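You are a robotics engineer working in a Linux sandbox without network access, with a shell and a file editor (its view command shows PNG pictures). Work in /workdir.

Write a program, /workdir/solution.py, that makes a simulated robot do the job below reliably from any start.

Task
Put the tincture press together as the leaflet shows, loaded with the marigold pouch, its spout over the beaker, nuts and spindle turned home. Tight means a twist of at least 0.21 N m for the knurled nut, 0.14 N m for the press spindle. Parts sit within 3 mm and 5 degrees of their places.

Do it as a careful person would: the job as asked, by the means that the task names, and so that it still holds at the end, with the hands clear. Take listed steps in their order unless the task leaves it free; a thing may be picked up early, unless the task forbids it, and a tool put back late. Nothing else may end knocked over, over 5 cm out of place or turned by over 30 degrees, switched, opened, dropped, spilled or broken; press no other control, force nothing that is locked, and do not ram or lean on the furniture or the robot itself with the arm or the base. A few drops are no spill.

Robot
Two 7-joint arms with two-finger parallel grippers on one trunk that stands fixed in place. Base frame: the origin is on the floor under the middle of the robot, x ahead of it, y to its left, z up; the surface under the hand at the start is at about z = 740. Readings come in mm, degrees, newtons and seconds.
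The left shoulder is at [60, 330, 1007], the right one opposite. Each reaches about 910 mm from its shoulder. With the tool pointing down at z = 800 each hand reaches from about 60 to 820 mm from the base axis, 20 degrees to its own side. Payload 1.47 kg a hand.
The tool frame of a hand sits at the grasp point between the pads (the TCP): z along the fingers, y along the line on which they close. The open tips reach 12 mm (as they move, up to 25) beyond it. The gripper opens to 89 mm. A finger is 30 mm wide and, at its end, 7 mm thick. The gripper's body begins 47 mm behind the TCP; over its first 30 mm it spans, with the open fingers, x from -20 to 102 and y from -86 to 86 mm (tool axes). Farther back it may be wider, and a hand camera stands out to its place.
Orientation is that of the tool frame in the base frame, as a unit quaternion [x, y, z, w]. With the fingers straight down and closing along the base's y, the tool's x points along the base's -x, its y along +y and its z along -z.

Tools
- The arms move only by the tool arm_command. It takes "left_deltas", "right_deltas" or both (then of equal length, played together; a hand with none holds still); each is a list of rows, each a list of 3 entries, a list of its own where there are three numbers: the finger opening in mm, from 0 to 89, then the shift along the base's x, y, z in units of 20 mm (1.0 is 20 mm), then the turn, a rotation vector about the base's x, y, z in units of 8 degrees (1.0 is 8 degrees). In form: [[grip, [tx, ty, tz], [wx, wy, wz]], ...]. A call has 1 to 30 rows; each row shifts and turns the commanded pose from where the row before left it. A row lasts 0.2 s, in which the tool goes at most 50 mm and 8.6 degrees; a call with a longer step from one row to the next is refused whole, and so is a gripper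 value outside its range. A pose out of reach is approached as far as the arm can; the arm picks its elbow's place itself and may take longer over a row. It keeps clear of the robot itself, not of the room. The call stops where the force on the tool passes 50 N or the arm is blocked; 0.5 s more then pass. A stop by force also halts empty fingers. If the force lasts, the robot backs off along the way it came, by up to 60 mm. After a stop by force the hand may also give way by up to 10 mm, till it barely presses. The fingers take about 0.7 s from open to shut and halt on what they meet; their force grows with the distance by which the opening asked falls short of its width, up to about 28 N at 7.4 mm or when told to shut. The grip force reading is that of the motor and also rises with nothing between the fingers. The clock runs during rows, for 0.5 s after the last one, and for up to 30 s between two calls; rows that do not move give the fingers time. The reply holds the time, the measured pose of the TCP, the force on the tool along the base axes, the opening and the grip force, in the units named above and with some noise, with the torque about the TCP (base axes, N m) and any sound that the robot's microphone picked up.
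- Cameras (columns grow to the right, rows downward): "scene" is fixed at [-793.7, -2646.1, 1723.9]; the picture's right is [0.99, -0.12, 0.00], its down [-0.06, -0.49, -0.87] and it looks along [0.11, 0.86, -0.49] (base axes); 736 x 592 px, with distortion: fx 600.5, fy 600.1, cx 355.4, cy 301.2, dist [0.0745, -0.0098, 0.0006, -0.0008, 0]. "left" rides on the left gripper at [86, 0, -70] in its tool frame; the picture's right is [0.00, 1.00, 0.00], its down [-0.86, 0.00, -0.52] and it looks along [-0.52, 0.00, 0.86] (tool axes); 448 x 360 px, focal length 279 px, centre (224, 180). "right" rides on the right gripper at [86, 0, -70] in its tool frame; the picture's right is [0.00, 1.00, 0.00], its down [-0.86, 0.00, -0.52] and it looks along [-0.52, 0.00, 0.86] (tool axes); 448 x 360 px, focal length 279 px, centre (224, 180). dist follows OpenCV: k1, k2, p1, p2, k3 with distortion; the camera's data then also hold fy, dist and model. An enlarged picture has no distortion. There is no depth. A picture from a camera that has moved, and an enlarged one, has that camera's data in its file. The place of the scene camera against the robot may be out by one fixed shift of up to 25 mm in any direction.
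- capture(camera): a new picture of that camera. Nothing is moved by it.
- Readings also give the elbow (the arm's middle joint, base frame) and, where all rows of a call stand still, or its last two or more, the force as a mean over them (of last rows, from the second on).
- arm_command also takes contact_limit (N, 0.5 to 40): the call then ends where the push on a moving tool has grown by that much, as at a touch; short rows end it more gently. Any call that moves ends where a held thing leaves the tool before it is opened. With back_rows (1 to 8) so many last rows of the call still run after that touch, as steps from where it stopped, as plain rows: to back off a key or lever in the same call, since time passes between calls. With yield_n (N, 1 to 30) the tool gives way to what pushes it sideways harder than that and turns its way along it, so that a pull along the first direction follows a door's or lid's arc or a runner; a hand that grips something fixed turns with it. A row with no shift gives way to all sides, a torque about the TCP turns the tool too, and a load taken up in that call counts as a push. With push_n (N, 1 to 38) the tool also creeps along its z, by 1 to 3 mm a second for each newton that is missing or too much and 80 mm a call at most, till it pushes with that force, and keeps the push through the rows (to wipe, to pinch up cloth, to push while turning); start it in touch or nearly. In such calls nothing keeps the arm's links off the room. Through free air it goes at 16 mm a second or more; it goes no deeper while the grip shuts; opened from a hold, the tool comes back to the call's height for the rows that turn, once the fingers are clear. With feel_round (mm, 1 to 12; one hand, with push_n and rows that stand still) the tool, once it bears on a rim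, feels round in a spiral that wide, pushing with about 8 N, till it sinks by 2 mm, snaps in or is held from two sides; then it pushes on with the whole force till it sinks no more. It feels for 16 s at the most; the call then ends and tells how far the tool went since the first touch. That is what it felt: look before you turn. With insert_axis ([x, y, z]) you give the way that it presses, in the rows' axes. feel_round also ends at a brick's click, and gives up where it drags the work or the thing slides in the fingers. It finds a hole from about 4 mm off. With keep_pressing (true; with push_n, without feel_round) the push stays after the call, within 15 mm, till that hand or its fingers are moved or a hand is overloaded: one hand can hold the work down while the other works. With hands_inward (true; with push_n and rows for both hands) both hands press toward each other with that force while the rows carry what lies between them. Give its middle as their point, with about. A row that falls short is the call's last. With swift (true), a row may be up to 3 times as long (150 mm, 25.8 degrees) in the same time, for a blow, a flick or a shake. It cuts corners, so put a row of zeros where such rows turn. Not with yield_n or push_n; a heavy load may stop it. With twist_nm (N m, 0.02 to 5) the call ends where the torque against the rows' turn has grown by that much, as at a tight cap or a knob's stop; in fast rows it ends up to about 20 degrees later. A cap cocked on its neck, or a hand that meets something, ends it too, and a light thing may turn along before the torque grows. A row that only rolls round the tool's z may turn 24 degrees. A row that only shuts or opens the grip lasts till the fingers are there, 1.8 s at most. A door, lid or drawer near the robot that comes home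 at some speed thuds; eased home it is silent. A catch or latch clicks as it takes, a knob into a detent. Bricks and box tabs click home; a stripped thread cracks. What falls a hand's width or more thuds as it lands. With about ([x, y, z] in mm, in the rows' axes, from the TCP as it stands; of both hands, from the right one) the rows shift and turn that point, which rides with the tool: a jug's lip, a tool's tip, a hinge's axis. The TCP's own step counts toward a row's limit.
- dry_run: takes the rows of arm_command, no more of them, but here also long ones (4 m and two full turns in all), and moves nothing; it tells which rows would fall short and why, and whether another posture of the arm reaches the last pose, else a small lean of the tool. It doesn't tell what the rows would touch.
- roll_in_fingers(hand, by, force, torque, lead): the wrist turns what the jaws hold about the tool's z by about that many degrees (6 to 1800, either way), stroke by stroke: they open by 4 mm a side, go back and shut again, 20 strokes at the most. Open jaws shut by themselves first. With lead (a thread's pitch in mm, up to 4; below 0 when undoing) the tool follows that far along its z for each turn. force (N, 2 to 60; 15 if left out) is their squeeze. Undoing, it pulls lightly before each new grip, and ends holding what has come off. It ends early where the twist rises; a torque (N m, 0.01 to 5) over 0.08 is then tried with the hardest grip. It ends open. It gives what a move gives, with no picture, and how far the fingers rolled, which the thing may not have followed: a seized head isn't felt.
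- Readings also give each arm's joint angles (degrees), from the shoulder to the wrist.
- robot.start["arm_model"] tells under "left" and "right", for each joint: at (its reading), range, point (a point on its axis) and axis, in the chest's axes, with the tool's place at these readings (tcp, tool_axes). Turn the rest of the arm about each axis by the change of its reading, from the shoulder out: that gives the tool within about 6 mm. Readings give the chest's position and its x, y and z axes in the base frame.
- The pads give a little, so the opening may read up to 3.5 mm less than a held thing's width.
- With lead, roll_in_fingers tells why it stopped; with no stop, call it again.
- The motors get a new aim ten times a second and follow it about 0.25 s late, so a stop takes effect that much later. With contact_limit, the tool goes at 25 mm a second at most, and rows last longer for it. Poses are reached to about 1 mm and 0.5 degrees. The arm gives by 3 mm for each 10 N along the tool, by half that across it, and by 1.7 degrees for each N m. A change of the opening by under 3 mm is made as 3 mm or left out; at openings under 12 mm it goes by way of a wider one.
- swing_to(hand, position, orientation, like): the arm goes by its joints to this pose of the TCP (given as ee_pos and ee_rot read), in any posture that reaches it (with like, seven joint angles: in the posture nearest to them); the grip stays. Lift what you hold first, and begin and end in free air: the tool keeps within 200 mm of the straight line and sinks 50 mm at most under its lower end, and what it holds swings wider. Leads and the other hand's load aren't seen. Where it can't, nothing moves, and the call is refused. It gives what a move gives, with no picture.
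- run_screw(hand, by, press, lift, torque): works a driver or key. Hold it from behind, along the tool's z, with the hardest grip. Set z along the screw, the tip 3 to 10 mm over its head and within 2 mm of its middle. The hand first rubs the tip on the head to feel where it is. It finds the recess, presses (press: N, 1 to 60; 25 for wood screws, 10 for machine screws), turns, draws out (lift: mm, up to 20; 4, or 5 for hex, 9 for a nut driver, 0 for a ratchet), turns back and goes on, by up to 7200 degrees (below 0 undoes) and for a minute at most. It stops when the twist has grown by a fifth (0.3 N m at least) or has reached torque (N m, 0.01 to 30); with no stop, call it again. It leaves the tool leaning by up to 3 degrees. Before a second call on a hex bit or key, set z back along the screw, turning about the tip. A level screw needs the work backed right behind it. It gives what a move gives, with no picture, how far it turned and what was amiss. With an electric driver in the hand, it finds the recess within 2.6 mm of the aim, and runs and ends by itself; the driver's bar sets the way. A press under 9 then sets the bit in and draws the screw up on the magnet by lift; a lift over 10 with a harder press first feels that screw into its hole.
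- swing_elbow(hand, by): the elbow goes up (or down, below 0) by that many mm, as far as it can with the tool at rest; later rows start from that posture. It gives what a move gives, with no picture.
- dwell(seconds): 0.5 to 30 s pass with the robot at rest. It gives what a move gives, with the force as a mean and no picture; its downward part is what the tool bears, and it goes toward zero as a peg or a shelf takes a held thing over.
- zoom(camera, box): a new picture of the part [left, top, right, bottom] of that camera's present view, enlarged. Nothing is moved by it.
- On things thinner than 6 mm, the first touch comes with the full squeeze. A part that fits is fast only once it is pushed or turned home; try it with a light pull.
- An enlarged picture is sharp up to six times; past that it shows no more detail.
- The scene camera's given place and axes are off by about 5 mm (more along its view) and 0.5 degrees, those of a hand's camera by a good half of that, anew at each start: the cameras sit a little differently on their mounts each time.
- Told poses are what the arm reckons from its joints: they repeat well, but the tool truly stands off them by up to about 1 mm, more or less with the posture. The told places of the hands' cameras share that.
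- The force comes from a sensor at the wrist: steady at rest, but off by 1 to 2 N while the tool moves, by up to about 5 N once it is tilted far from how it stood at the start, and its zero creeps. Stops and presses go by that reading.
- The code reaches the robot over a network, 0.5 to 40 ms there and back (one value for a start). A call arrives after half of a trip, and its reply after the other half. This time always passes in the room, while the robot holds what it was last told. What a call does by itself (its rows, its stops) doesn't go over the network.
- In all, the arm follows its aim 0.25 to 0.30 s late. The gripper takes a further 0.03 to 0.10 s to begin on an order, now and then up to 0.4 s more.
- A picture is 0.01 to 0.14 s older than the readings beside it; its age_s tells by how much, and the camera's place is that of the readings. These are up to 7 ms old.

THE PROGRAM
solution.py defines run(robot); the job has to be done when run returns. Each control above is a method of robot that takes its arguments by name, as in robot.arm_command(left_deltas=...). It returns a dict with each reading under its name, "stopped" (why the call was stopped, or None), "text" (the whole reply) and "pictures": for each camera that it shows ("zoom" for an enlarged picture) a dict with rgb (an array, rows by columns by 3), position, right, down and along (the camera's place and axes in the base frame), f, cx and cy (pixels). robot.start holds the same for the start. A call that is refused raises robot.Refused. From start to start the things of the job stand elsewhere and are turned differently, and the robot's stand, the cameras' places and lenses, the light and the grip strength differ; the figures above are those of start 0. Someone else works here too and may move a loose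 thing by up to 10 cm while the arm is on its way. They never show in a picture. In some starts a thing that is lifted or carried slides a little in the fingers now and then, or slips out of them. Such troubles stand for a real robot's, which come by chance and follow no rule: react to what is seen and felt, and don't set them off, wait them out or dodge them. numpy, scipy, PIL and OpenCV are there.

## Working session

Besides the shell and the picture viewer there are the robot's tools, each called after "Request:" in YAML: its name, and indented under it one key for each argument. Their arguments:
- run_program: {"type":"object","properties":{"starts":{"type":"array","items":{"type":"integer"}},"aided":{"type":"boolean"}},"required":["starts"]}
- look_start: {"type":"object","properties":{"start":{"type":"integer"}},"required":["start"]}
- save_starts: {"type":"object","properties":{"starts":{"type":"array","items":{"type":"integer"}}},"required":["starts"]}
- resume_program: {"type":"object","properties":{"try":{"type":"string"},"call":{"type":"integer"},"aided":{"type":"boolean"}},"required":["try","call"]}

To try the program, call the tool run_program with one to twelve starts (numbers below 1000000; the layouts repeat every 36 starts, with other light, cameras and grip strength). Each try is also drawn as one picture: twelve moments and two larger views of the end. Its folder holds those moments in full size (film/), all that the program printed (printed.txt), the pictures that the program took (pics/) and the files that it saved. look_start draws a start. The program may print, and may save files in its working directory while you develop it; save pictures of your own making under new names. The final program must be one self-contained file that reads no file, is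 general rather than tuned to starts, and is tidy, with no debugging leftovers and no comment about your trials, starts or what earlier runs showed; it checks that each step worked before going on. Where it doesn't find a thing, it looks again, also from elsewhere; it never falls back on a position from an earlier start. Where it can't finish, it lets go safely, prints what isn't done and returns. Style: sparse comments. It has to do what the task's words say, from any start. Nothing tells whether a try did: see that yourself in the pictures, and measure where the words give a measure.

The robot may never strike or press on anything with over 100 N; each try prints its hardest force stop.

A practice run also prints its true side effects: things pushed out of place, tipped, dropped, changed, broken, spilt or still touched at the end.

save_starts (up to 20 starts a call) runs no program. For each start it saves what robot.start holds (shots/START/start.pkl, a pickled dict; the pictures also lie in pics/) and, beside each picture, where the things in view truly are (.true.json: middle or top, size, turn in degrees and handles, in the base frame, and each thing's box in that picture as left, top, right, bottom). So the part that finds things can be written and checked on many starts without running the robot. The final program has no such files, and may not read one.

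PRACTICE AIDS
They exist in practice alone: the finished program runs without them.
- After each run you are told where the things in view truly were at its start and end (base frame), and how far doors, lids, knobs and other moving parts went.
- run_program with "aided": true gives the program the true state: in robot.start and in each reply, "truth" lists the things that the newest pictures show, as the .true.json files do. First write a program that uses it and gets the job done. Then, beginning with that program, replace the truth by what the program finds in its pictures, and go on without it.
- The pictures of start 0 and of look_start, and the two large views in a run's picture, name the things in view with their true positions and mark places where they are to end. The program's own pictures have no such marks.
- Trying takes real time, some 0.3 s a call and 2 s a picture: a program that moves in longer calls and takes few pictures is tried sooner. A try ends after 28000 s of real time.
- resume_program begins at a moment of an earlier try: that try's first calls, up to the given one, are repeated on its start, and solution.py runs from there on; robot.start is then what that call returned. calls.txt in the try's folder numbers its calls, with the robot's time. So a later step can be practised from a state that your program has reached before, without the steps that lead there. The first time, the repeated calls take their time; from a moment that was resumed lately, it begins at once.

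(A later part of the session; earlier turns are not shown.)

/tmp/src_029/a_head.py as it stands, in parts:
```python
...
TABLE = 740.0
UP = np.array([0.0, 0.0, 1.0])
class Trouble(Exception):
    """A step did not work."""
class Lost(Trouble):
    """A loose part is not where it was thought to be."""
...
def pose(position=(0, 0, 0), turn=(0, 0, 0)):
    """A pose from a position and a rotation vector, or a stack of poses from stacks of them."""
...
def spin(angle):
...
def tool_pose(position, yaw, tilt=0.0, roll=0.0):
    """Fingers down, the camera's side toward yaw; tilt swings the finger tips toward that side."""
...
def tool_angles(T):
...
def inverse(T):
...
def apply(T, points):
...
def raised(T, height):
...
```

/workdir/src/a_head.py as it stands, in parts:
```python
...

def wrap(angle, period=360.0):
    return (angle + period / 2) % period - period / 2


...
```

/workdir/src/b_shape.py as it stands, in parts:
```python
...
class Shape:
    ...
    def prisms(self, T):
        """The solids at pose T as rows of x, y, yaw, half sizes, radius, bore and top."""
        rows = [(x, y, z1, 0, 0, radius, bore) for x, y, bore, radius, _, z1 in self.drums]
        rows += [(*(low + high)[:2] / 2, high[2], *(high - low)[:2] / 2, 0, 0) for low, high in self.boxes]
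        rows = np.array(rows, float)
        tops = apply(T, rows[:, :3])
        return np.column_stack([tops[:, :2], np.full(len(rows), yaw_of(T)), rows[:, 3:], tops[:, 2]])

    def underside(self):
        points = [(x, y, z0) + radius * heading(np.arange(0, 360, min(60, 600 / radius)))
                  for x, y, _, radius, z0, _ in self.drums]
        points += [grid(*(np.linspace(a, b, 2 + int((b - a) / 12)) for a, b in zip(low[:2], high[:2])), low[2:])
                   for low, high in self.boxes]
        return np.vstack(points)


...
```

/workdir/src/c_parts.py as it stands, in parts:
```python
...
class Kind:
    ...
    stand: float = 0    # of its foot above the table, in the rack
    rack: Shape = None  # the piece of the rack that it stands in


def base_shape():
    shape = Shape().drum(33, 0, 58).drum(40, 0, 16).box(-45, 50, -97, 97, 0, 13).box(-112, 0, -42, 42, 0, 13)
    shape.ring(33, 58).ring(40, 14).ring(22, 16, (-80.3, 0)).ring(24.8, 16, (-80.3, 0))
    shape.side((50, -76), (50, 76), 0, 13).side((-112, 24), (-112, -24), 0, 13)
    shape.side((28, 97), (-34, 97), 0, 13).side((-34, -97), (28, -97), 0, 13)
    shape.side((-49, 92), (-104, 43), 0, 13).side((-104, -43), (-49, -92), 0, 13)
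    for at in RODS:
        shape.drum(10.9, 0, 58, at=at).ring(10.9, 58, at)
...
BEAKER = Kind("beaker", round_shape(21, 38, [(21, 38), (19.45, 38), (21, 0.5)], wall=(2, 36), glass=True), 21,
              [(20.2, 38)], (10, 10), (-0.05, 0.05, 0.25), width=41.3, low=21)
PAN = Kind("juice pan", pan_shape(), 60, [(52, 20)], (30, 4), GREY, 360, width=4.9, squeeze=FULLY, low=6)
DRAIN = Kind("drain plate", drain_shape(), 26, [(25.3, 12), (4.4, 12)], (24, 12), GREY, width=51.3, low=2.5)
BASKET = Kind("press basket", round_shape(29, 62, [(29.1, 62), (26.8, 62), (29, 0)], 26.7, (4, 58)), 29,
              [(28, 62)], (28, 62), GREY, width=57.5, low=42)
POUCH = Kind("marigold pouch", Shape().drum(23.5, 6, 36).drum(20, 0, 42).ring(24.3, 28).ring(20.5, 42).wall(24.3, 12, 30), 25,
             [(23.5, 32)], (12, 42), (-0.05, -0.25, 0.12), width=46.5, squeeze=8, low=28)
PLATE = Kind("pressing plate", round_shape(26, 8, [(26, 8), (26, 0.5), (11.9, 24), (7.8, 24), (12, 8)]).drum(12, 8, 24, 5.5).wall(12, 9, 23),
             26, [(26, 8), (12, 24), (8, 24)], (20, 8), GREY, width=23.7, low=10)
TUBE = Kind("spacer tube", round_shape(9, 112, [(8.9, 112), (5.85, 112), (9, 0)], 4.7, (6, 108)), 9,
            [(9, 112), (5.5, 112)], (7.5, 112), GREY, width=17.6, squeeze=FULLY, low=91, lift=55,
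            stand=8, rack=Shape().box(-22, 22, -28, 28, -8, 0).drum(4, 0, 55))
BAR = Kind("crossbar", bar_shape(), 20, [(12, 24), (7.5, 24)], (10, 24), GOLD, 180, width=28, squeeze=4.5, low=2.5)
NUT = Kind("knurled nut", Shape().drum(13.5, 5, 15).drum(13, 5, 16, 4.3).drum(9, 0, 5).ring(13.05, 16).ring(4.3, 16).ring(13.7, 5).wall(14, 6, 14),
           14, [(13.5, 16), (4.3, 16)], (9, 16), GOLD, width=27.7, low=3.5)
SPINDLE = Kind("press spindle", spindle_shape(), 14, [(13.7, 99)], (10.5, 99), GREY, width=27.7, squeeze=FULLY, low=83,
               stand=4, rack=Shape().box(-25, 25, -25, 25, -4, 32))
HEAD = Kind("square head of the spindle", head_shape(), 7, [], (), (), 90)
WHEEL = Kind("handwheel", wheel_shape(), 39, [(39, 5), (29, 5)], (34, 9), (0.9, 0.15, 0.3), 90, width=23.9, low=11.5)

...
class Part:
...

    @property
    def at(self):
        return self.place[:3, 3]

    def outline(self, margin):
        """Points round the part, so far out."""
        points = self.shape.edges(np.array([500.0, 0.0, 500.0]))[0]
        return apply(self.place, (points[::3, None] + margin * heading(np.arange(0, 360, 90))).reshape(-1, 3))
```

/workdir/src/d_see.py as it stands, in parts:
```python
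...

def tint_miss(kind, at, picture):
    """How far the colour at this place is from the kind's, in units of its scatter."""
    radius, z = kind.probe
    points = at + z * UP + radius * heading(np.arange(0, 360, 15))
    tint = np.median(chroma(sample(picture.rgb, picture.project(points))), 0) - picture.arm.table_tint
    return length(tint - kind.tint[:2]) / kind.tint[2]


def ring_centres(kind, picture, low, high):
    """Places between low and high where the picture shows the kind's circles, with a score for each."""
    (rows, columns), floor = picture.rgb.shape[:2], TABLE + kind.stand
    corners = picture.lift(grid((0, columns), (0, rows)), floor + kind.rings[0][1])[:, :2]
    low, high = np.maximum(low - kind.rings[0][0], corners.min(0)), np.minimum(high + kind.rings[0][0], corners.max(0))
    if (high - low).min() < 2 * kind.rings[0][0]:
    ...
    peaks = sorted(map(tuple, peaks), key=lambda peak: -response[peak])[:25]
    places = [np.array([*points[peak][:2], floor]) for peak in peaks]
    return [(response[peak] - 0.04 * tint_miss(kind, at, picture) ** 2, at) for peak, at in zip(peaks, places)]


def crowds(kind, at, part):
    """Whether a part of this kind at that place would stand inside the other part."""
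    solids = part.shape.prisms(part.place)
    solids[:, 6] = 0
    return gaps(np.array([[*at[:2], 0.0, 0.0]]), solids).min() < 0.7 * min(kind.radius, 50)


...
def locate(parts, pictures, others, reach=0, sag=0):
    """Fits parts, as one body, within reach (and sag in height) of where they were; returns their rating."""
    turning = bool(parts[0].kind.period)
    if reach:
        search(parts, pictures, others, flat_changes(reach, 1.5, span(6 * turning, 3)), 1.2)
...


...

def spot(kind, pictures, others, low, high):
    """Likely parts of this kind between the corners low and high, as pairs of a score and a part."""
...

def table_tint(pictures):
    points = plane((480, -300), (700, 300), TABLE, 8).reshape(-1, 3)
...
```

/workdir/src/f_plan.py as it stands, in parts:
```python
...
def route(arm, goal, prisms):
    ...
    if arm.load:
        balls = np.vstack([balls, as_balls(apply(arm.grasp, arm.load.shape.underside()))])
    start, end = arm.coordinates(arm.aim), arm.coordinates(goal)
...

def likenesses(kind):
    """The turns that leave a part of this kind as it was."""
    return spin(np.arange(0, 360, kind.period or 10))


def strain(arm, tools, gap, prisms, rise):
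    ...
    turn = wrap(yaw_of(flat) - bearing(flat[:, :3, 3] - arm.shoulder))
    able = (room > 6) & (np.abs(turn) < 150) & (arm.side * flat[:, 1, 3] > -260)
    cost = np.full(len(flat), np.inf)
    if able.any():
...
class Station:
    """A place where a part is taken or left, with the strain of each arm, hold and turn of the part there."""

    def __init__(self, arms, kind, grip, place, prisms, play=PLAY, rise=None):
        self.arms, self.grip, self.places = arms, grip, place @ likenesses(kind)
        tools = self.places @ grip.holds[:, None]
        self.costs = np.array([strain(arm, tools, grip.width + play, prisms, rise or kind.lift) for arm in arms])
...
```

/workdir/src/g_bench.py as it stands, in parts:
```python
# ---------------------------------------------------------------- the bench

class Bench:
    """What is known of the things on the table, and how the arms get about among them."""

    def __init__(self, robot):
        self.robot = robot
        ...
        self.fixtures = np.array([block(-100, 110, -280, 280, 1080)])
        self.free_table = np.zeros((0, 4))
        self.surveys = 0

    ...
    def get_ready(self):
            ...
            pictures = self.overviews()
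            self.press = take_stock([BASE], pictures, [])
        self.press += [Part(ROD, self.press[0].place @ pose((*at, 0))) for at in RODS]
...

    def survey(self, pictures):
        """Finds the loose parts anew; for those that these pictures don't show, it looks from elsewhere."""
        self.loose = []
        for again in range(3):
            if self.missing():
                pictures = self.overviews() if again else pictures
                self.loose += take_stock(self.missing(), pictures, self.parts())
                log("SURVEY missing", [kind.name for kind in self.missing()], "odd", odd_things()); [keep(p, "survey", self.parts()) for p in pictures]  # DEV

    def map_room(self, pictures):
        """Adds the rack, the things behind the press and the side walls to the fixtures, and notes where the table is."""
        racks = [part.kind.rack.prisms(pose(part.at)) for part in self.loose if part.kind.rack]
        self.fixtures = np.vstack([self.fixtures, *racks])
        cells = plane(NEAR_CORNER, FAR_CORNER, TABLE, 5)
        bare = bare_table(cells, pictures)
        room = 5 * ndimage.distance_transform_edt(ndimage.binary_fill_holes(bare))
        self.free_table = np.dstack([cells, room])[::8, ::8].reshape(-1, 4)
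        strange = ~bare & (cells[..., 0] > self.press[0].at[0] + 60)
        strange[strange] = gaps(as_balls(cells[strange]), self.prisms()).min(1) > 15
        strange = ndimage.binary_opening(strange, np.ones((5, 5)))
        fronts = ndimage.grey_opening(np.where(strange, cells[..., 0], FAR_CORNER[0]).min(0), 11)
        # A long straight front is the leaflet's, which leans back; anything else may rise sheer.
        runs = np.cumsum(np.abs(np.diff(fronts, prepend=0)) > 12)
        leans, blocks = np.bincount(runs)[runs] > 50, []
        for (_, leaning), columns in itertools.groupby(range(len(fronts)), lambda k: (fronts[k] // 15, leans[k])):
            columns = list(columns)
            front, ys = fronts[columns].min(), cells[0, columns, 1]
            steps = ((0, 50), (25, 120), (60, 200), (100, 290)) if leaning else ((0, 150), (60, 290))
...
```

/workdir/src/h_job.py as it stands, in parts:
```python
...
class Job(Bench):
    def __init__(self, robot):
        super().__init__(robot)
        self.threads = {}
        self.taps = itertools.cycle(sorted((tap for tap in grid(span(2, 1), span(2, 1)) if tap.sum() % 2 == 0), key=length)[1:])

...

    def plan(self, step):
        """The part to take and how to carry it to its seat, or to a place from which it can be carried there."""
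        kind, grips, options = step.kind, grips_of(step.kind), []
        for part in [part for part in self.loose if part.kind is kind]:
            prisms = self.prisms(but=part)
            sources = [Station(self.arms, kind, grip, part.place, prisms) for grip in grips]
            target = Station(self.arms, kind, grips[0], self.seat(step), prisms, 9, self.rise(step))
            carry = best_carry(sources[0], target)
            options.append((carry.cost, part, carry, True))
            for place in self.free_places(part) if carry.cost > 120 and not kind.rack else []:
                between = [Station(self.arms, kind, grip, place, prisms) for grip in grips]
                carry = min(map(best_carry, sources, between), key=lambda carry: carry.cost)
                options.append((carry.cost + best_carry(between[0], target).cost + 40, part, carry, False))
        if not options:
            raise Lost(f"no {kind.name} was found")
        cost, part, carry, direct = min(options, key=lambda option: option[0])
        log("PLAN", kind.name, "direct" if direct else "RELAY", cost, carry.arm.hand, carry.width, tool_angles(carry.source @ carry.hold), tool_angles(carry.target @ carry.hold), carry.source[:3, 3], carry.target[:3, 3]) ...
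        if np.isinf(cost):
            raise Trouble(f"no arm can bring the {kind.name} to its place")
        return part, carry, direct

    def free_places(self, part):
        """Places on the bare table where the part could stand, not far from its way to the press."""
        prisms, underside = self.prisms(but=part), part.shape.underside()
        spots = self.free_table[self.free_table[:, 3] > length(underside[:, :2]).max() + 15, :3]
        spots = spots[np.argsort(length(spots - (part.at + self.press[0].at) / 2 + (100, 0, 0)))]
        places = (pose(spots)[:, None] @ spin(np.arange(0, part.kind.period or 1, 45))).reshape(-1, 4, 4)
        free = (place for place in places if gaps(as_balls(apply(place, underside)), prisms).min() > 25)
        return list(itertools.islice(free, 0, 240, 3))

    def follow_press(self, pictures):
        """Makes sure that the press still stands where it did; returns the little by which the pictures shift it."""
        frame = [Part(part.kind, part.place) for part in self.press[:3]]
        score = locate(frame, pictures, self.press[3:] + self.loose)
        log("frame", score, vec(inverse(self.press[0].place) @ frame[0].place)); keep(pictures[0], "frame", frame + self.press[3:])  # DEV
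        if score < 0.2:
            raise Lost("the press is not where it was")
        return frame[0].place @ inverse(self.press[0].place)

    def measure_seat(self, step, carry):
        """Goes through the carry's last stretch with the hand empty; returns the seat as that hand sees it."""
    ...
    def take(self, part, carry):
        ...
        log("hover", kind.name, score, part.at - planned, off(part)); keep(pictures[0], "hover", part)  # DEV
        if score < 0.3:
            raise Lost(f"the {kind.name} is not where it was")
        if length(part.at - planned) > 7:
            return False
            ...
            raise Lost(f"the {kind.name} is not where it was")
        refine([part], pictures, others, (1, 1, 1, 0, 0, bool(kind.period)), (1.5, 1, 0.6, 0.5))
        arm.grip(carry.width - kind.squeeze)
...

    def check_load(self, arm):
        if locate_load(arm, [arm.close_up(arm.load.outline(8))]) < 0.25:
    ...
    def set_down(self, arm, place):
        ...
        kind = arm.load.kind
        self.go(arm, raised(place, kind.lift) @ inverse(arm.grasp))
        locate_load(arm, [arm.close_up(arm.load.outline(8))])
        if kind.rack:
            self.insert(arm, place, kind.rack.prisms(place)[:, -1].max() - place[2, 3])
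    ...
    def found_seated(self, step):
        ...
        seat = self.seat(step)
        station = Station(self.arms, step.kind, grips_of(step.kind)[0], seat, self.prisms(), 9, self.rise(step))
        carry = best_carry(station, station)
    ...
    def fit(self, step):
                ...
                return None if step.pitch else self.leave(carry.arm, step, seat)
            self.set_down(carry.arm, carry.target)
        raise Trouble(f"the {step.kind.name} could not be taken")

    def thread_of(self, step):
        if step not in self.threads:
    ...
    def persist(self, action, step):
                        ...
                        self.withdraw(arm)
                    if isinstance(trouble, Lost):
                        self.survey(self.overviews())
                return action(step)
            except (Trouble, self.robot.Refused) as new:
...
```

```bash
cd /workdir/dev && cat > t20.py <<'EOF'
from t18 import *
import t13
C=list(pouch_cases(['041*','039*','037*','036*']))
L=[c for c in t13.cases(['041*','039*','037*','036*'])]
def shape(r1,z1,r2,z2,wall):
    s=Shape().drum(23.5, 6, 36).drum(19.5, 0, 42).ring(r1,z1).ring(r2,z2)
    return s.wall(*wall) if wall else s
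for cfg in [(24.3,28,20.5,42,(24.3,12,30)),(24.3,28,19.8,42.3,(24.3,12,30)),(24.8,33.5,19.8,42.3,(24.3,12,30)),(24.8,33.5,19.8,42.3,None),(24.8,33.5,19.8,42.3,(23.5,12,30)),(25,34,19.8,42.3,(23.5,12,30)),(24.5,34,19.8,42.3,(23,12,30))]:
    POUCH.shape=shape(*cfg); E={'hover':[],'low':[]}
    for f,tag,at,yaw in C:
        if tag not in E: continue
        p=getk(f); p.load=None; part=Part(POUCH,pose(at+(1,-1,0)))
        sc=locate([part],[p],[],9 if tag=='hover' else 3)
        R=spin(yaw_of(p.tool))[:3,:3]
        E[tag].append([*((part.at-at)@R)[:2],sc])
    EL=[]
    for f,fresh,true,yawerr,tilt,olderr in L:
        p=getk(f); part=p.parts[0]; arm=p.arm
        if part.kind is not POUCH: continue
        if fresh:
            g=inverse(p.tool)@pose(true)@spin(yaw_of(part.place))
        arm.tool=p.tool; arm.grasp=p.grasp=g; arm.load=p.load=part; arm.gap=p.gap0
        sc=locate_load(arm,[p]); g=arm.grasp
        EL.append([*((part.at-true)@spin(yaw_of(p.tool))[:3,:3]),sc])
    print(cfg)
    for k,v in [*E.items(),('load',EL)]: v=np.array(v); print('  ',k,len(v),'mean',v.mean(0),'sd',v.std(0),'max',np.abs(v).max(0),'min sc',v[:,-1].min().round(2))
EOF
python t20.py
```

```text
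(24.3, 28, 20.5, 42, (24.3, 12, 30))
   hover 14 mean [-0.5  -0.22  0.65] sd [0.75 0.66 0.04] max [1.71 1.47 0.69] min sc 0.56
   low 14 mean [ 0.05 -0.21  0.53] sd [0.79 0.81 0.15] max [1.57 1.51 0.64] min sc 0.0
   load 39 mean [-1.55  0.17 -1.66  0.62] sd [0.8  0.58 1.43 0.02] max [2.75 1.37 4.5  0.67] min sc 0.58
(24.3, 28, 19.8, 42.3, (24.3, 12, 30))
   hover 14 mean [-0.07  0.25  0.64] sd [0.65 0.66 0.03] max [1.11 1.34 0.71] min sc 0.58
   low 14 mean [0.02 0.09 0.59] sd [0.69 0.72 0.17] max [1.44 1.28 0.7 ] min sc 0.0
   load 39 mean [-0.22  0.18 -0.    0.64] sd [0.72 0.55 0.36 0.02] max [1.89 1.26 0.8  0.7 ] min sc 0.59
(24.8, 33.5, 19.8, 42.3, (24.3, 12, 30))
   hover 14 mean [-0.14  0.26  0.68] sd [0.67 0.61 0.02] max [1.04 1.31 0.7 ] min sc 0.64
   low 14 mean [ 0.6  -0.02  0.57] sd [1.56 0.79 0.17] max [5.6  1.52 0.69] min sc 0.0
   load 39 mean [0.04 0.1  0.11 0.62] sd [0.78 0.62 0.34 0.03] max [1.46 1.57 0.89 0.66] min sc 0.55
(24.8, 33.5, 19.8, 42.3, None)
   hover 14 mean [-0.08  0.21  0.67] sd [0.64 0.61 0.02] max [1.01 1.32 0.69] min sc 0.62
   low 14 mean [ 1.37 -0.09  0.54] sd [2.56 0.75 0.17] max [7.8  1.39 0.68] min sc 0.0
   load 39 mean [-0.01  0.05  0.18  0.61] sd [0.71 0.62 0.62 0.03] max [1.48 1.58 2.58 0.68] min sc 0.54
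(24.8, 33.5, 19.8, 42.3, (23.5, 12, 30))
   hover 14 mean [-0.04  0.18  0.68] sd [0.65 0.61 0.02] max [1.13 1.33 0.7 ] min sc 0.64
   low 14 mean [0.31 0.06 0.57] sd [0.78 0.7  0.17] max [1.65 1.64 0.67] min sc 0.0
   load 39 mean [-0.07  0.09  0.12  0.62] sd [0.76 0.68 0.59 0.03] max [1.64 1.65 2.39 0.71] min sc 0.54
(25, 34, 19.8, 42.3, (23.5, 12, 30))
   hover 14 mean [-0.01  0.18  0.67] sd [0.62 0.61 0.02] max [1.18 1.21 0.71] min sc 0.62
   low 14 mean [0.19 0.01 0.57] sd [0.83 0.67 0.17] max [1.67 1.62 0.67] min sc 0.0
   load 39 mean [-0.06  0.04  0.08  0.62] sd [0.74 0.66 0.34 0.03] max [1.52 1.7  0.78 0.68] min sc 0.54
(24.5, 34, 19.8, 42.3, (23, 12, 30))
   hover 14 mean [0.08 0.19 0.67] sd [0.62 0.6  0.02] max [1.   1.34 0.69] min sc 0.63
   low 14 mean [ 1.39 -0.16  0.55] sd [2.65 0.7  0.17] max [7.81 1.31 0.68] min sc 0.0
   load 39 mean [-0.01  0.09  0.16  0.59] sd [0.75 0.65 0.61 0.04] max [1.61 1.57 2.49 0.67] min sc 0.51
```

```bash
cd /workdir && sed -i 's/\.drum(20, 0, 42)\.ring(24\.3, 28)\.ring(20\.5, 42)/.drum(19.5, 0, 42).ring(24.3, 28).ring(19.8, 42.3)/' src/c_parts.py && grep -n "marigold" src/c_parts.py && grep -H "slipped" runs/0{29,36,37,39,41}*/log.txt | cut -c1-260; cat dev/e5.py; python - <<'EOF'
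import json,glob
f=sorted(glob.glob('/workdir/shots/0/pics/*.true.json'))
print(f)
for t in json.load(open(f[-1])) if isinstance(json.load(open(f[-1])),list) else json.load(open(f[-1])).values(): print(t)
EOF
```

```text
98:POUCH = Kind("marigold pouch", Shape().drum(23.5, 6, 36).drum(19.5, 0, 42).ring(24.3, 28).ring(19.8, 42.3).wall(24.3, 12, 30), 25,
runs/029_start76/log.txt:[201 210s rt289] TROUBLE Lost('the drain plate slipped from the fingers') [('drain plate', [648.0, 544.0, 791.0], 0)]
runs/029_start77/log.txt:[396 444s rt597] TROUBLE Lost('the crossbar slipped from the fingers') [('crossbar', [557.0, -359.0, 752.0], 0)]
runs/036_start115/log.txt:[124 100s rt105] TROUBLE Lost('the beaker slipped from the fingers') [array([ 339.7,  409.6, 1130.1]), array([486.3,  31.8, 831.5])] [([514.0, 24.0, 765.0], 69)]
runs/036_start118/log.txt:[665 724s rt785] TROUBLE Lost('the crossbar slipped from the fingers') [array([ 339.8,  409.4, 1129.4]), array([620.4, 179.7, 793.6])] [([623.0, 186.0, 752.0], 0)]
runs/036_start119/log.txt:[168 148s rt144] TROUBLE Lost('the juice pan slipped from the fingers') [array([ 339.8,  410. , 1130.1]), array([492.9, 179.8, 803.7])] [([517.0, 150.0, 750.0], 0)]
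runs/036_start126/log.txt:[468 506s rt554] TROUBLE Lost('the knurled nut slipped from the fingers') [array([ 443.3, -207.8,  815.3]), array([ 339.9, -410.7, 1129.9])] [([818.0, -166.0, 748.0], 0), ([431.0, -219.0, 754.0], 92)]
runs/036_start141/log.txt:[490 573s rt719] TROUBLE Lost('the juice pan slipped from the fingers') [array([656.6, 138.3, 972.5]), array([ 339.5, -409.8, 1130.7])] [([663.0, 110.0, 791.0], 45)]
runs/037_start115/log.txt:[292 322s rt312] EVENT 9 Lost('the pressing plate slipped from the fingers') tool [809.3 210.2 924. ] [-0.42 19.92  0.42] was [814.06 210.78 740.3 ] hold z 778.82 20.4 [([869.0, 161.0, 756.0], 1)]
runs/037_start115/log.txt:[588 666s rt637] EVENT 23 Lost('the handwheel slipped from the fingers') tool [ 733.5 -467.9  836.3] [-45.12   9.95   0.28] was [ 735.2  -471.64  739.38] hold z 777.99 19.6 [([735.0, -472.0, 750.0], 0)]
runs/037_start119/log.txt:[190 198s rt207] EVENT 4 Lost('the press basket slipped from the fingers') tool [776.8 344.7 841.3] [-0.24 15.29  0.03] was [781.48 344.37 740.  ] hold z 806.44 54.7 [([786.0, 345.0, 771.0], 0)]
runs/037_start126/log.txt:[189 199s rt207] EVENT 4 Lost('the press basket slipped from the fingers') tool [751.7 170.1 851.2] [-10.07  15.35  -0.03] was [756.83 168.5  740.  ] hold z 806.44 53.3 [([757.0, 169.0, 771.0], 0)]
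runs/037_start126/log.txt:[476 542s rt534] EVENT 16 Lost('the press basket slipped from the fingers') tool [751.9 169.  952.3] [-9.7  15.   -0.11] was [757.37 169.53 740.07] hold z 806.51 53.3 [([758.0, 169.0, 771.0], 0)]
runs/037_start76/log.txt:[462 459s rt459] EVENT 12 Lost('the knurled nut slipped from the fingers') tool [304.8  97.5 789.7] [89.93 -9.9   0.16] was [305.77  91.6  740.  ] hold z 770.47 24.2 [([305.0, 91.0, 748.0], 0), ([558.0, -62.0, 748.0], 0)]
runs/037_start77/log.txt:[229 238s rt243] EVENT 6 Lost('the knurled nut slipped from the fingers') tool [443.8 -91.1 800.1] [-50.16   0.1    0.05] was [443.7  -90.61 740.73] hold z 768.97 24.4 [([682.0, -100.0, 748.0], 0), ([448.0, -86.0, 748.0], 0)]
runs/039_start110/log.txt:[377 409s rt510] TROUBLE Lost('the juice pan slipped from the fingers') [array([ 339.8,  410.1, 1130. ]), array([536.8, 161.4, 818.9])] [([570.0, 182.0, 750.0], 0)]
runs/039_start110/log.txt:[467 477s rt572] TROUBLE Lost('the juice pan slipped from the fingers') [array([ 340.1,  410.2, 1129.9]), array([538.1, 161. , 817.8])] [([564.0, 178.0, 750.0], 0)]
runs/041_start153/log.txt:[451 511s rt873] TROUBLE Lost('the knurled nut slipped from the fingers') [array([537.2, -90.8, 888.7]), array([ 339.5, -410. , 1129.5])] [([532.0, -372.0, 748.0], 0), ([517.0, -169.0, 793.0], 0)]
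import traceback
def run(robot):
    job = Job(Spy(robot))
    for kind in (BEAKER, DRAIN, BASKET, PLATE, NUT, WHEEL): kind.squeeze = kind.width - 2.7
    try:
        job.get_ready()
        order = [NUT, DRAIN, BEAKER, PLATE, BASKET, WHEEL]
        for k in range(24):
            kind = order[k % 6]
            parts = [p for p in job.loose if p.kind is kind]
            if not parts: continue
            part = min(parts, key=lambda p: p.at[0])
            st = Station(job.arms, kind, grips_of(kind)[0], part.place, job.prisms(but=part))
            carry = best_carry(st, st); arm = carry.arm; was = part.at.copy()
            if np.isinf(carry.cost): continue
            try:
                if not job.take(part, carry): continue
                place = arm.source
                arm.move([raised(arm.aim, 100)])
                job.set_down(arm, place)
            except Trouble as e:
                log('EVENT', k, repr(e), 'tool', arm.tool[:3, 3], tool_angles(arm.tool), 'was', was, 'hold z', (carry.source @ carry.hold)[2, 3], arm.gap, truth_of(kind))
                arm.load = None; arm.opening = 80; arm.move([raised(arm.aim, 90)]); arm.capture()
                log('AFTER', truth_of(kind))
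                job.survey(job.overviews()) if all(t < 9 for _, t in truth_of(kind)) else (part in job.loose and job.loose.remove(part))
    except Exception:
        log('FAIL', traceback.format_exc())
['/workdir/shots/0/pics/000_left.true.json', '/workdir/shots/0/pics/000_right.true.json', '/workdir/shots/0/pics/000_scene.true.json']
0.0
[{'name': 'small beaker', 'centre': [364.0, -181.0, 759.0], 'size': [42.0, 42.0, 38.0], 'yaw': 38.0, 'tilt': 0, 'foot_top_z': [740.0, 778.0], 'box': [545, 193, 557, 205]}, {'name': 'juice pan', 'centre': [467.0, 150.0, 750.0], 'size': [168.0, 125.0, 20.0], 'yaw': 100.0, 'tilt': 0, 'foot_top_z': [740.0, 760.0], 'box': [532, 172, 557, 185]}, {'name': 'drain plate', 'centre': [678.0, -17.0, 746.0], 'size': [52.0, 52.0, 12.0], 'yaw': -45.0, 'tilt': 0, 'foot_top_z': [740.0, 752.0], 'box': [595, 184, 608, 190]}, {'name': 'press basket', 'centre': [716.0, 262.0, 771.0], 'size': [58.0, 58.0, 62.0], 'yaw': 30.0, 'tilt': 0, 'foot_top_z': [740.0, 802.0], 'box': [577, 156, 592, 171]}, {'name': 'marigold pouch', 'centre': [698.0, 383.0, 761.0], 'size': [50.0, 48.0, 42.0], 'yaw': 99.0, 'tilt': 0, 'foot_top_z': [740.0, 782.0], 'box': [566, 154, 576, 164]}, {'name': 'pressing plate', 'centre': [621.0, 145.0, 752.0], 'size': [52.0, 52.0, 24.0], 'yaw': -169.0, 'tilt': 0, 'foot_top_z': [740.0, 764.0], 'box': [570, 172, 581, 179]}, {'name': 'spacer tube', 'centre': [588.0, -255.0, 804.0], 'size': [18.0, 18.0, 112.0], 'yaw': -90.0, 'tilt': 0, 'foot_top_z': [748.0, 860.0], 'box': [605, 180, 616, 206]}, {'name': 'spacer tube', 'centre': [588.0, -310.0, 804.0], 'size': [18.0, 18.0, 112.0], 'yaw': -90.0, 'tilt': 0, 'foot_top_z': [748.0, 860.0], 'box': [612, 184, 622, 210]}, {'name': 'crossbar', 'centre': [448.0, -281.0, 752.0], 'size': [176.0, 28.0, 24.0], 'yaw':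 -161.0, 'tilt': 0, 'foot_top_z': [740.0, 764.0], 'box': [560, 203, 598, 215]}, {'name': 'handwheel', 'centre': [456.0, -390.0, 750.0], 'size': [78.0, 78.0, 20.0], 'yaw': 27.0, 'tilt': 0, 'foot_top_z': [740.0, 760.0], 'box': [582, 214, 602, 224]}, {'name': 'knurled nut', 'centre': [368.0, -119.0, 748.0], 'size': [28.0, 28.0, 16.0], 'yaw': 78.0, 'tilt': 0, 'foot_top_z': [740.0, 756.0]}, {'name': 'knurled nut', 'centre': [713.0, -344.0, 748.0], 'size': [28.0, 28.0, 16.0], 'yaw': -61.0, 'tilt': 0, 'foot_top_z': [740.0, 756.0], 'box': [642, 208, 651, 213]}, {'name': 'press spindle', 'centre': [588.0, -380.0, 802.0], 'size': [28.0, 28.0, 116.0], 'yaw': -90.0, 'tilt': 0, 'foot_top_z': [744.0, 860.0], 'box': [622, 190, 631, 209]}, {'name': 'press base', 'centre': [526.0, -80.0, 846.0], 'size': [196.0, 164.0, 211.0], 'yaw': -90.0, 'tilt': 0, 'foot_top_z': [740.0, 951.0], 'box': [556, 149, 603, 201]}]
```

```bash
cd /workdir && cp -r src dev/src_before_righting
python - <<'EOF'
import re
def sub(f, a, b, n=1):
    s=open(f).read(); assert s.count(a)>=1, (f,a); 
    if n==1: assert s.count(a)==1, (f,a,s.count(a))
    open(f,'w').write(s.replace(a,b))
B='src/b_shape.py'
sub(B,'''        """The solids at pose T as rows of x, y, yaw, half sizes, radius, bore and top."""
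''','''        """The solids at pose T as rows of x, y, yaw, half sizes, radius, bore and top."""
        if not upright(T):
            corners = apply(T, self.corners())
            middle, size, yaw = cv2.minAreaRect(corners[:, :2].astype(np.float32))
            return np.array([[*middle, yaw, size[0] / 2, size[1] / 2, 0, 0, corners[:, 2].max()]])
''')
sub(B,'''    def underside(self):
        points = [(x, y, z0) + radius * heading(np.arange(0, 360, min(60, 600 / radius)))
                  for x, y, _, radius, z0, _ in self.drums]
        points += [grid(*(np.linspace(a, b, 2 + int((b - a) / 12)) for a, b in zip(low[:2], high[:2])), low[2:])
                   for low, high in self.boxes]
        return np.vstack(points)
''','''    def corners(self):
        points = [(x, y, z) + radius * heading(np.linspace(0, 360, 4 * int(2 + radius / 8), endpoint=False))
                  for x, y, _, radius, *ends in self.drums for z in ends]
        points += [grid(*(np.linspace(a, b, 2 + int((b - a) / 15)) for a, b in zip(low, high))) for low, high in self.boxes]
        return np.vstack(points)
''')
A='src/a_head.py'
sub(A,'''def wrap(angle''','''def upright(T):
    return T[2, 2] > 0.9


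def wrap(angle''')
C='src/c_parts.py'
sub(C,'''    rack: Shape = None  # the piece of the rack that it stands in
''','''    rack: Shape = None  # the piece of the rack that it stands in
    lies: tuple = ()    # the tilts at which it comes to rest when it has tipped over
    waist: tuple = ()   # height and width of where it is gripped then

    def lying(self, tilt, yaw, middle):
        """Its pose when it rests on the table at this tilt."""
        T = spin(yaw) @ pose(turn=(0, tilt, 0))
        corners = apply(T, self.shape.corners())
        return pose((*(middle - (corners.min(0) + corners.max(0)) / 2)[:2], TABLE - corners[:, 2].min())) @ T
''')
sub(C,"width=41.3, low=21)","width=41.3, low=21, lies=(90, 180), waist=(22, 41.3))")
sub(C,"GREY, width=51.3, low=2.5)","GREY, width=51.3, low=2.5,\n             lies=(90, 180), waist=(6, 51.3))")
sub(C,"width=57.5, low=42)","width=57.5, low=42, lies=(90,), waist=(36, 57.5))")
sub(C,"squeeze=8, low=28)","squeeze=8, low=28, lies=(90, 180), waist=(24, 46.5))")
sub(C,"width=23.7, low=10)","width=23.7, low=10, lies=(131, 180), waist=(4, 51.3))")
sub(C,".drum(4, 0, 55))",".drum(4, 0, 55), lies=(90,), waist=(90, 17.6))")
sub(C,"width=27.7, low=3.5)","width=27.7, low=3.5, lies=(90, 180), waist=(10.5, 27.7))")
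sub(C,"25, -4, 32))","25, -4, 32), lies=(84.3,), waist=(92, 27.7))")
sub(C,"width=23.9, low=11.5)","width=23.9, low=11.5,\n             lies=(180,), waist=(5, 77.5))")
sub(C,'''    def outline(self, margin):''','''    @property
    def turning(self):
        """Whether a turn about the upright changes its looks."""
        return bool(self.kind.period or abs(self.place[2, 2]) < 0.9)

    def outline(self, margin):''')
sub(C,'''        points = self.shape.edges(np.array([500.0, 0.0, 500.0]))[0]
        return apply(self.place, (points[::3, None] + margin * heading(np.arange(0, 360, 90))).reshape(-1, 3))''',
'''        points = apply(self.place, self.shape.edges(np.array([500.0, 0.0, 500.0]))[0][::3])
        return (points[:, None] + margin * heading(yaw_of(self.place) + np.arange(0, 360, 90))).reshape(-1, 3)''')
D='src/d_see.py'
sub(D,'''def tint_miss(kind, at, picture):
    """How far the colour at this place is from the kind's, in units of its scatter."""
    radius, z = kind.probe
    points = at + z * UP + radius * heading(np.arange(0, 360, 15))
    tint = np.median(chroma(sample(picture.rgb, picture.project(points))), 0) - picture.arm.table_tint
    return length(tint - kind.tint[:2]) / kind.tint[2]
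''','''def probe_points(part):
    radius, z = part.kind.probe
    return apply(part.place, z * UP + radius * heading(np.arange(0, 360, 15)))


def tint_miss(part, picture):
    """How far the colour at the part's place is from its kind's, in units of its scatter."""
    tint = np.median(chroma(sample(picture.rgb, picture.project(probe_points(part)))), 0) - picture.arm.table_tint
    return length(tint - part.kind.tint[:2]) / part.kind.tint[2]
''')
sub(D,'''    """Places between low and high where the picture shows the kind's circles, with a score for each."""''',
'''    """Upright parts between low and high whose circles the picture shows, with a score for each."""''')
sub(D,'''    places = [np.array([*points[peak][:2], floor]) for peak in peaks]
    return [(response[peak] - 0.04 * tint_miss(kind, at, picture) ** 2, at) for peak, at in zip(peaks, places)]''',
'''    parts = [Part(kind, pose((*points[peak][:2], floor))) for peak in peaks]
    return [(response[peak] - 0.04 * tint_miss(part, picture) ** 2, part) for peak, part in zip(peaks, parts)]''')
sub(D,'''def crowds(kind, at, part):
    """Whether a part of this kind at that place would stand inside the other part."""
    solids = part.shape.prisms(part.place)
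    solids[:, 6] = 0
    return gaps(np.array([[*at[:2], 0.0, 0.0]]), solids).min() < 0.7 * min(kind.radius, 50)''',
'''def crowds(part, other):
    """Whether the part would stand inside the other."""
    solids = other.shape.prisms(other.place)
    solids[:, 6] = 0
    return gaps(np.array([[*part.at[:2], 0.0, 0.0]]), solids).min() < 0.7 * min(part.kind.radius, 50)''')
sub(D,"    turning = bool(parts[0].kind.period)\n","    turning = parts[0].turning\n")
s=open(D).read()
a=s.index('def spot(kind'); b=s.index('def table_tint')
s=s[:a]+'''def verify(part, pictures, others):
    """Fits a likely part to each picture that shows it, and leaves it at the typical place; returns its score."""
    fits = []
    for view in pictures:
        if view.shows(probe_points(part), others).mean() > 0.7:
            seen = Part(part.kind, part.place)
            refine([seen], [view], others, (3, 3, 0, 0, 0, 3 * part.turning), (4, 2, 1.2))
            fits.append((rating([seen], [view], others, 0.6), tint_miss(seen, view), *seen.at, turn_between(part.place, seen.place)[2]))
    if not fits:
        return 0
    typical = np.median(fits, 0)
    part.place = pose(typical[2:5], typical[5] * UP) @ pose(-part.at) @ part.place
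    return typical[0] - 0.02 * np.min(fits, 0)[1] ** 2


def spot_standing(kind, pictures, others):
    """Likely upright parts of this kind."""
    marks = [(*mark, picture) for picture in pictures for mark in ring_centres(kind, picture, NEAR_CORNER, FAR_CORNER)]
    found = []
    for _, part, picture in sorted(marks, key=lambda mark: -mark[0]):
        if len(found) < 5 and all(length(part.at - old.at) > 8 for old in found) and not any(crowds(part, other) for other in others):
            face(part, [picture], 1.5)
            found.append(part)
    return found


def spot_lying(kind, tilt, patch, pictures, others, blur):
    """The part that fits best of those that lie at this tilt with their middle on a point of the patch."""
    motions, fits = pose(patch - patch.mean(0)), []
    for yaw in range(0, 360 if tilt % 180 else kind.period or 1, 6):
        place = kind.lying(tilt, yaw, patch.mean(0))
        ratings = rate([Part(kind, place)], pictures, others, motions, blur)
        fits.append((ratings.max(), motions[ratings.argmax()] @ place))
    return Part(kind, max(fits, key=lambda fit: fit[0])[1])


def take_stock(kinds, likely, pictures, known):
    """Those of the likely parts that the pictures bear out, the clearest first, one for each of the kinds at most."""
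    wanted, found = list(kinds), []
    for score, part in sorted(((verify(part, pictures, known), part) for part in likely), key=lambda pair: -pair[0]):
        if score > 0.42 and part.kind in wanted and not any(crowds(part, other) for other in found):
            log("spotted", part.kind.name, score, part.at, yaw_of(part.place), lean_of(part.place))  # DEV
            wanted.remove(part.kind)
            found.append(part)
    return found


'''+s[b:]
s=s.replace('''def ring_centres(kind, picture, low, high):
    """Upright parts between low and high whose circles''','''def ring_centres(kind, picture):
    """Upright parts whose circles''').replace("ring_centres(kind, picture, NEAR_CORNER, FAR_CORNER)","ring_centres(kind, picture)")
s=s.replace("np.maximum(low - kind.rings[0][0], corners.min(0)), np.minimum(high + kind.rings[0][0], corners.max(0))","np.maximum(NEAR_CORNER - kind.rings[0][0], corners.min(0)), np.minimum(FAR_CORNER + kind.rings[0][0], corners.max(0))")
open(D,'w').write(s)
F='src/f_plan.py'
sub(F,"arm.load.shape.underside()","arm.load.shape.corners()")
sub(F,'''def likenesses(kind):
    """The turns that leave a part of this kind as it was."""
    return spin(np.arange(0, 360, kind.period or 10))
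''','''def righting_grip(part):
    """The ways to grip a part that has tipped over: by its waist, with the pads' lower corner."""
    (height, width), holds, costs = part.kind.waist, [], []
    waist = apply(part.place, height * UP)
    inset = np.clip((waist[2] - TABLE - 2) / 1.42, 2.5, 12)
    for side, tilt in grid((-90, 90), np.arange(-30, 61, 10)):
        tool = tool_pose(waist, bearing(part.place[:3, 1]) + side, tilt)
        holds.append(inverse(part.place) @ tool @ pose((np.sign(tilt) * (15 - inset), 0, inset - finger_reach(width))))
        costs.append((tilt / 20) ** 2)
    return Grip(width, np.array(holds), np.array(costs))


def release(kind, hold):
    """The cost of letting go a part that is held so, and its pose then: as upright and as low as the hand allows."""
    balls, options = gripper_balls(kind.waist[1]), []
    for tilt in (0,) if kind.rack else (0, 30, 45, 60):
        T = pose(turn=(0, tilt, 0))
        foot = apply(T, kind.shape.corners())[:, 2].min()
        hand = (apply(T @ hold, balls[:, :3])[:, 2] - balls[:, 3]).min() - 8
        drop = 0 if kind.rack else max(foot - hand, 0)
        options.append((drop + tilt / 2, raised(T, drop - foot)))
    return min(options, key=lambda option: option[0])
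''')
sub(F,"    able = (room > 6) & (np.abs(turn) < 150) & (arm.side * flat[:, 1, 3] > -260)\n","    able = (room > 6) & (np.abs(turn) < 150) & (arm.side * flat[:, 1, 3] > -260) & (flat[:, 2, 2] < -0.15)\n")
sub(F,'''    """A place where a part is taken or left, with the strain of each arm, hold and turn of the part there."""

    def __init__(self, arms, kind, grip, place, prisms, play=PLAY, rise=None):
        self.arms, self.grip, self.places = arms, grip, place @ likenesses(kind)
''','''    """Places where a part is taken or left, with the strain of each arm, hold and turn of the part there."""

    def __init__(self, arms, kind, grip, places, prisms, play=PLAY, rise=None):
        turns = spin(np.arange(0, 360 if abs(places[0][2, 2]) > 0.9 else 1, kind.period or 10))
        self.arms, self.grip, self.places = arms, grip, np.vstack([place @ turns for place in places])
''')
G='src/g_bench.py'
sub(G,"        self.free_table = np.zeros((0, 4))\n","        self.free_table, self.racks = np.zeros((0, 4)), []\n")
sub(G,"take_stock([BASE], pictures, [])","take_stock([BASE], spot_standing(BASE, pictures, []), pictures, [])")
s=open(G).read()
a=s.index('    def survey(self'); b=s.index('    def map_room')
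s=s[:a]+'''    def survey(self, pictures):
        """Finds the loose parts anew; for those that these pictures don't show, it looks from elsewhere."""
        self.loose = []
        for again in range(3):
            pictures = self.overviews() if again else pictures
            for spot in (spot_standing, self.spot_tipped):
                likely = [part for kind in dict.fromkeys(self.missing()) for part in spot(kind, pictures, self.parts())]
                self.loose += take_stock(self.missing(), likely, pictures, self.parts())
            log("SURVEY missing", [kind.name for kind in self.missing()], "odd", odd_things()); [keep(p, "survey", self.parts()) for p in pictures]  # DEV
            if not self.missing():
                return

    def spot_tipped(self, kind, pictures, others):
        """Likely parts of this kind that have tipped over, on patches of the table that nothing known explains."""
        if not self.racks:
            return []
        bare = bare_table(CELLS, pictures)
        strange = ndimage.binary_closing(bare, iterations=12) & ~bare
        strange[strange] = gaps(as_balls(CELLS[strange]), self.prisms()).min(1) > 5
        labels, count = ndimage.label(ndimage.binary_opening(strange, np.ones((3, 3))))
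        found = []
        for patch in sorted((CELLS[labels == k + 1] for k in range(count)), key=len)[-10:]:
            views = sorted(pictures, key=lambda view: -view.shows(patch, others).mean() * view.scale(patch[0]))[:2]
            found += [spot_lying(kind, tilt, patch, views, others, 2.5) for tilt in kind.lies]
        return found

'''+s[b:]
s=s.replace('''        racks = [part.kind.rack.prisms(pose(part.at)) for part in self.loose if part.kind.rack]
        self.fixtures = np.vstack([self.fixtures, *racks])
        cells = plane(NEAR_CORNER, FAR_CORNER, TABLE, 5)
''','''        self.racks = [Part(part.kind, pose(part.at)) for part in self.loose if part.kind.rack]
        self.fixtures = np.vstack([self.fixtures, *(part.kind.rack.prisms(part.place) for part in self.racks)])
''')
a=s.index('    def map_room'); s=s[:a]+re.sub(r'\bcells\b','CELLS',s[a:])
s=s.replace('''# ---------------------------------------------------------------- the bench

''','''# ---------------------------------------------------------------- the bench

CELLS = plane(NEAR_CORNER, FAR_CORNER, TABLE, 5)


''')
open(G,'w').write(s)
H='src/h_job.py'
s=open(H).read()
a=s.index('    def plan(self'); b=s.index('    def follow_press')
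s=s[:a]+'''    def plan(self, step):
        """The part to take, how to carry it, and whether that is to its seat or only to a better place."""
        kind, options = step.kind, []
        for part in [part for part in self.loose if part.kind is kind]:
            if upright(part.place):
                target = Station(self.arms, kind, grips_of(kind)[0], [self.seat(step)], self.prisms(but=part), 9, self.rise(step))
                cost, carry, direct = self.way(part, grips_of(kind), target, self.prisms(but=part))
                options.append((cost, part, carry, direct))
            else:
                cost, carry = self.righting(part)
                options.append((cost + 500, part, carry, False))
        if not options:
            raise Lost(f"no {kind.name} was found")
        cost, part, carry, direct = min(options, key=lambda option: option[0])
        log("PLAN", kind.name, "direct" if direct else "RELAY", cost, carry.arm.hand, carry.width, tool_angles(carry.source @ carry.hold), tool_angles(carry.target @ carry.hold), carry.source[:3, 3], carry.target[:3, 3], lean_of(carry.source), lean_of(carry.target))  # DEV
        if np.isinf(cost):
            raise Trouble(f"no arm can bring the {kind.name} to its place")
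        return part, carry, direct

    def way(self, part, grips, target, prisms):
        """The cost of bringing the part to the target, the first carry, and whether that is the only one."""
        sources = [Station(self.arms, part.kind, grip, [part.place], prisms) for grip in grips]
        carry = best_carry(sources[0], target)
        options = [(carry.cost, carry, True)]
        if carry.cost > 120 and not (part.kind.rack and upright(part.place)):
            for place in self.free_places(part, lean_of(part.place), (part.at + self.press[0].at) / 2 - (100, 0, 0), 80):
                between = [Station(self.arms, part.kind, grip, [place], prisms) for grip in grips]
                carry = min(map(best_carry, sources, between), key=lambda carry: carry.cost)
                options.append((carry.cost + best_carry(between[0], target).cost + 40, carry, False))
        return min(options, key=lambda option: option[0])

    def righting(self, part):
        """The cost of standing a part up again, in its rack or on the table, and the first carry."""
        kind, grip = part.kind, righting_grip(part)
        prisms = np.vstack([self.prisms(but=part), block(0, 1200, -800, 800, TABLE + 2)])
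        if kind.rack:
            standing = [other for other in self.loose if upright(other.place)]
            places = [rack.place for rack in self.racks if rack.kind is kind and not any(crowds(rack, other) for other in standing)]
        else:
            places = self.free_places(part, 0, self.press[0].at * (0.5, 1, 1), 12)
        if not places:
            raise Trouble(f"there is no room to stand the {kind.name} up")
        costs, rests = map(np.array, zip(*(release(kind, hold) for hold in grip.holds)))
        target = Station(self.arms, kind, grip._replace(holds=rests @ grip.holds), places, prisms, 9, kind.lift + 20)
        target.costs += costs[:, None]
        cost, carry, direct = self.way(part, [grip], target, prisms)
        return cost, carry._replace(target=carry.target @ release(kind, carry.hold)[1]) if direct else carry

    def free_places(self, part, tilt, near, count):
        """Places on the bare table, not far from near, where the part could rest at this tilt."""
        prisms, corners = self.prisms(but=part), part.shape.corners()
        turns = np.array([part.kind.lying(tilt, yaw, np.zeros(3)) for yaw in range(0, 360 if 10 < tilt < 170 else part.kind.period or 1, 45)])
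        spots = self.free_table[self.free_table[:, 3] > length(apply(turns[0], corners)[:, :2]).max() + 15, :3]
        spots = spots[np.argsort(length(spots - near))]
        places = (pose(spots * (1, 1, 0))[:, None] @ turns).reshape(-1, 4, 4)
        free = (place for place in places if gaps(as_balls(apply(place, corners)), prisms).min() > 25)
        return list(itertools.islice(free, 0, 3 * count, 3))

'''+s[b:]
open(H,'w').write(s)
sub(H,"Station(self.arms, step.kind, grips_of(step.kind)[0], seat, self.prisms()","Station(self.arms, step.kind, grips_of(step.kind)[0], [seat], self.prisms()")
sub(H,"        self.threads = {}\n","        self.threads, self.dropped = {}, set()\n")
sub(H,'''        if score < 0.3:
            raise Lost(f"the {kind.name} is not where it was")
        if length(part.at - planned) > 7:''','''        if kind in self.dropped and self.lies_otherwise(part, score, pictures):
            return False
        if score < 0.3:
            raise Lost(f"the {kind.name} is not where it was")
        if length(part.at - planned) > 7:''')
sub(H,"(1, 1, 1, 0, 0, bool(kind.period)), (1.5","(1, 1, 1, 0, 0, part.turning), (1.5")
sub(H,'''    def check_load(self, arm):''','''    def lies_otherwise(self, part, score, pictures):
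        """Whether close pictures show a part that was dropped at another tilt than thought; if so, its pose is put right."""
        kind, others, tilt = part.kind, self.parts(but=part), lean_of(part.place)
        patch = apply(part.place, part.shape.corners().mean(0)) + flat_changes(14, 2)[:, :3]
        fits = [(score + 0.1, part)]
        for lie in (0, *kind.lies) if not kind.rack else ():
            if abs(lie - tilt) > 10:
                other = spot_lying(kind, lie, patch, pictures, others, 1.5)
                fits.append((locate([other], pictures, others, 3) + 0.1 * (lie == 0), other))
        log("lies", [(round(float(fit[0]), 2), round(lean_of(fit[1].place))) for fit in fits])  # DEV
        score, best = max(fits, key=lambda fit: fit[0])
        if score > 0.4:
            part.place = best.place
        return abs(lean_of(part.place) - tilt) > 10

    def check_load(self, arm):''')
sub(H,'''        self.go(arm, raised(place, kind.lift) @ inverse(arm.grasp))
        locate_load(arm, [arm.close_up(arm.load.outline(8))])
        if kind.rack:''','''        self.go(arm, raised(place, kind.lift + 15) @ inverse(arm.grasp))
        locate_load(arm, [arm.close_up(arm.load.outline(8))])
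        if kind.rack and upright(place):''')
sub(H,'''            self.set_down(carry.arm, carry.target)
''','''            self.set_down(carry.arm, carry.target)
            if not upright(carry.source):
                self.survey(self.overviews())
''')
sub(H,'''                    if isinstance(trouble, Lost):
''','''                    if isinstance(trouble, Lost):
                        self.dropped.add(step.kind)
''')
EOF
grep -n "likenesses\|underside\|take_stock\|crowds\|Station(" src/*.py dev/hook.py | cut -c1-170; sed -n 1,60p dev/t17.py
```

```text
src/d_see.py:286:def crowds(part, other):
src/d_see.py:354:        if len(found) < 5 and all(length(part.at - old.at) > 8 for old in found) and not any(crowds(part, other) for other in others):
src/d_see.py:370:def take_stock(kinds, likely, pictures, known):
src/d_see.py:374:        if score > 0.42 and part.kind in wanted and not any(crowds(part, other) for other in found):
src/g_bench.py:94:            self.press = take_stock([BASE], spot_standing(BASE, pictures, []), pictures, [])
src/g_bench.py:111:                self.loose += take_stock(self.missing(), likely, pictures, self.parts())
src/h_job.py:90:                target = Station(self.arms, kind, grips_of(kind)[0], [self.seat(step)], self.prisms(but=part), 9, self.rise(step))
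src/h_job.py:106:        sources = [Station(self.arms, part.kind, grip, [part.place], prisms) for grip in grips]
src/h_job.py:111:                between = [Station(self.arms, part.kind, grip, [place], prisms) for grip in grips]
src/h_job.py:122:            places = [rack.place for rack in self.racks if rack.kind is kind and not any(crowds(rack, other) for other in standing)]
src/h_job.py:128:        target = Station(self.arms, kind, grip._replace(holds=rests @ grip.holds), places, prisms, 9, kind.lift + 20)
src/h_job.py:362:        station = Station(self.arms, step.kind, grips_of(step.kind)[0], [seat], self.prisms(), 9, self.rise(step))
from t10 import *
import time
def hop(job,arm,goal):
    arm.aim=route(arm,goal,job.prisms())[-1]
import lib
for f in sorted(sum((glob.glob(f'/workdir/runs/{a}/state_0_*') for a in sys.argv[1:]),[])):
    job=load(f); line=f'{f.split("/")[3]} {job.press[0].at[:2].astype(int)} F{len(job.fixtures)} '; t0=time.process_time(); cost=[0]
    lib.log=lambda *a: cost.__setitem__(0,a[3]) if a[0]=='PLAN' else None
    for st in LEAFLET:
        k=st.kind
        if st.onto is HEAD: job.press.append(Part(HEAD,raised(job.press[-1].place,99)@spin(20)))
        try:
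            for _ in range(3):
                part,c,direct=job.plan(st); arm=c.arm; arm.gap=arm.opening=c.width+PLAY
                if cost[0]>60 or not direct: line+=f"{k.name.split()[-1][:4]} {arm.hand[0]}{tool_angles(c.hold)[1]:.0f} w{c.width}:{cost[0]:.0f}{'' if direct else ' RELAY'+str(c.target[:2,3].astype(int))} "
                for a in job.arms: a.aim=a.rest
                if direct:
                    over=raised(c.target,job.rise(st))@c.hold; g=job.guides(st)
                    for stand in ([stood_back(over)] if len(g)==1 else [stood_back(pose((r.at-over[:3,3])*(1,1,0))@over) for r in g]): hop(job,arm,stand)
                    hop(job,arm,raised(c.target,st.depth+25)@c.hold)
                hop(job,arm,raised(c.source@c.hold,HOVER))
                job.loose.remove(part); arm.load,arm.grasp=part,inverse(c.hold); arm.gap=arm.opening=c.width; arm.aim=raised(c.source@c.hold,k.lift)
                if direct: hop(job,arm,stood_back(over)); hop(job,arm,over)
                else: hop(job,arm,raised(c.target,k.lift)@c.hold)
                arm.load=None; part.place=raised(c.target,-st.sink*direct); (job.press if direct else job.loose).append(part)
                if direct: break
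            if st.pitch:
                a,start,sweep=best_stroke(job.arms,part,job.prisms(but=part))
                if sweep<100: line+=f'sweep {k.name[-3:]} {a.hand[0]}{sweep} '
                a.aim=a.rest; hop(job,a,raised(start,35+st.sink))
        except Trouble as e:
            line+=f'!!! {k.name}: {e} '
            for a in job.arms: a.load=None
            job.press.append(Part(k,raised(job.seat(st),-st.sink)))
    print(line,f'{time.process_time()-t0:.0f}s',flush=True)
```

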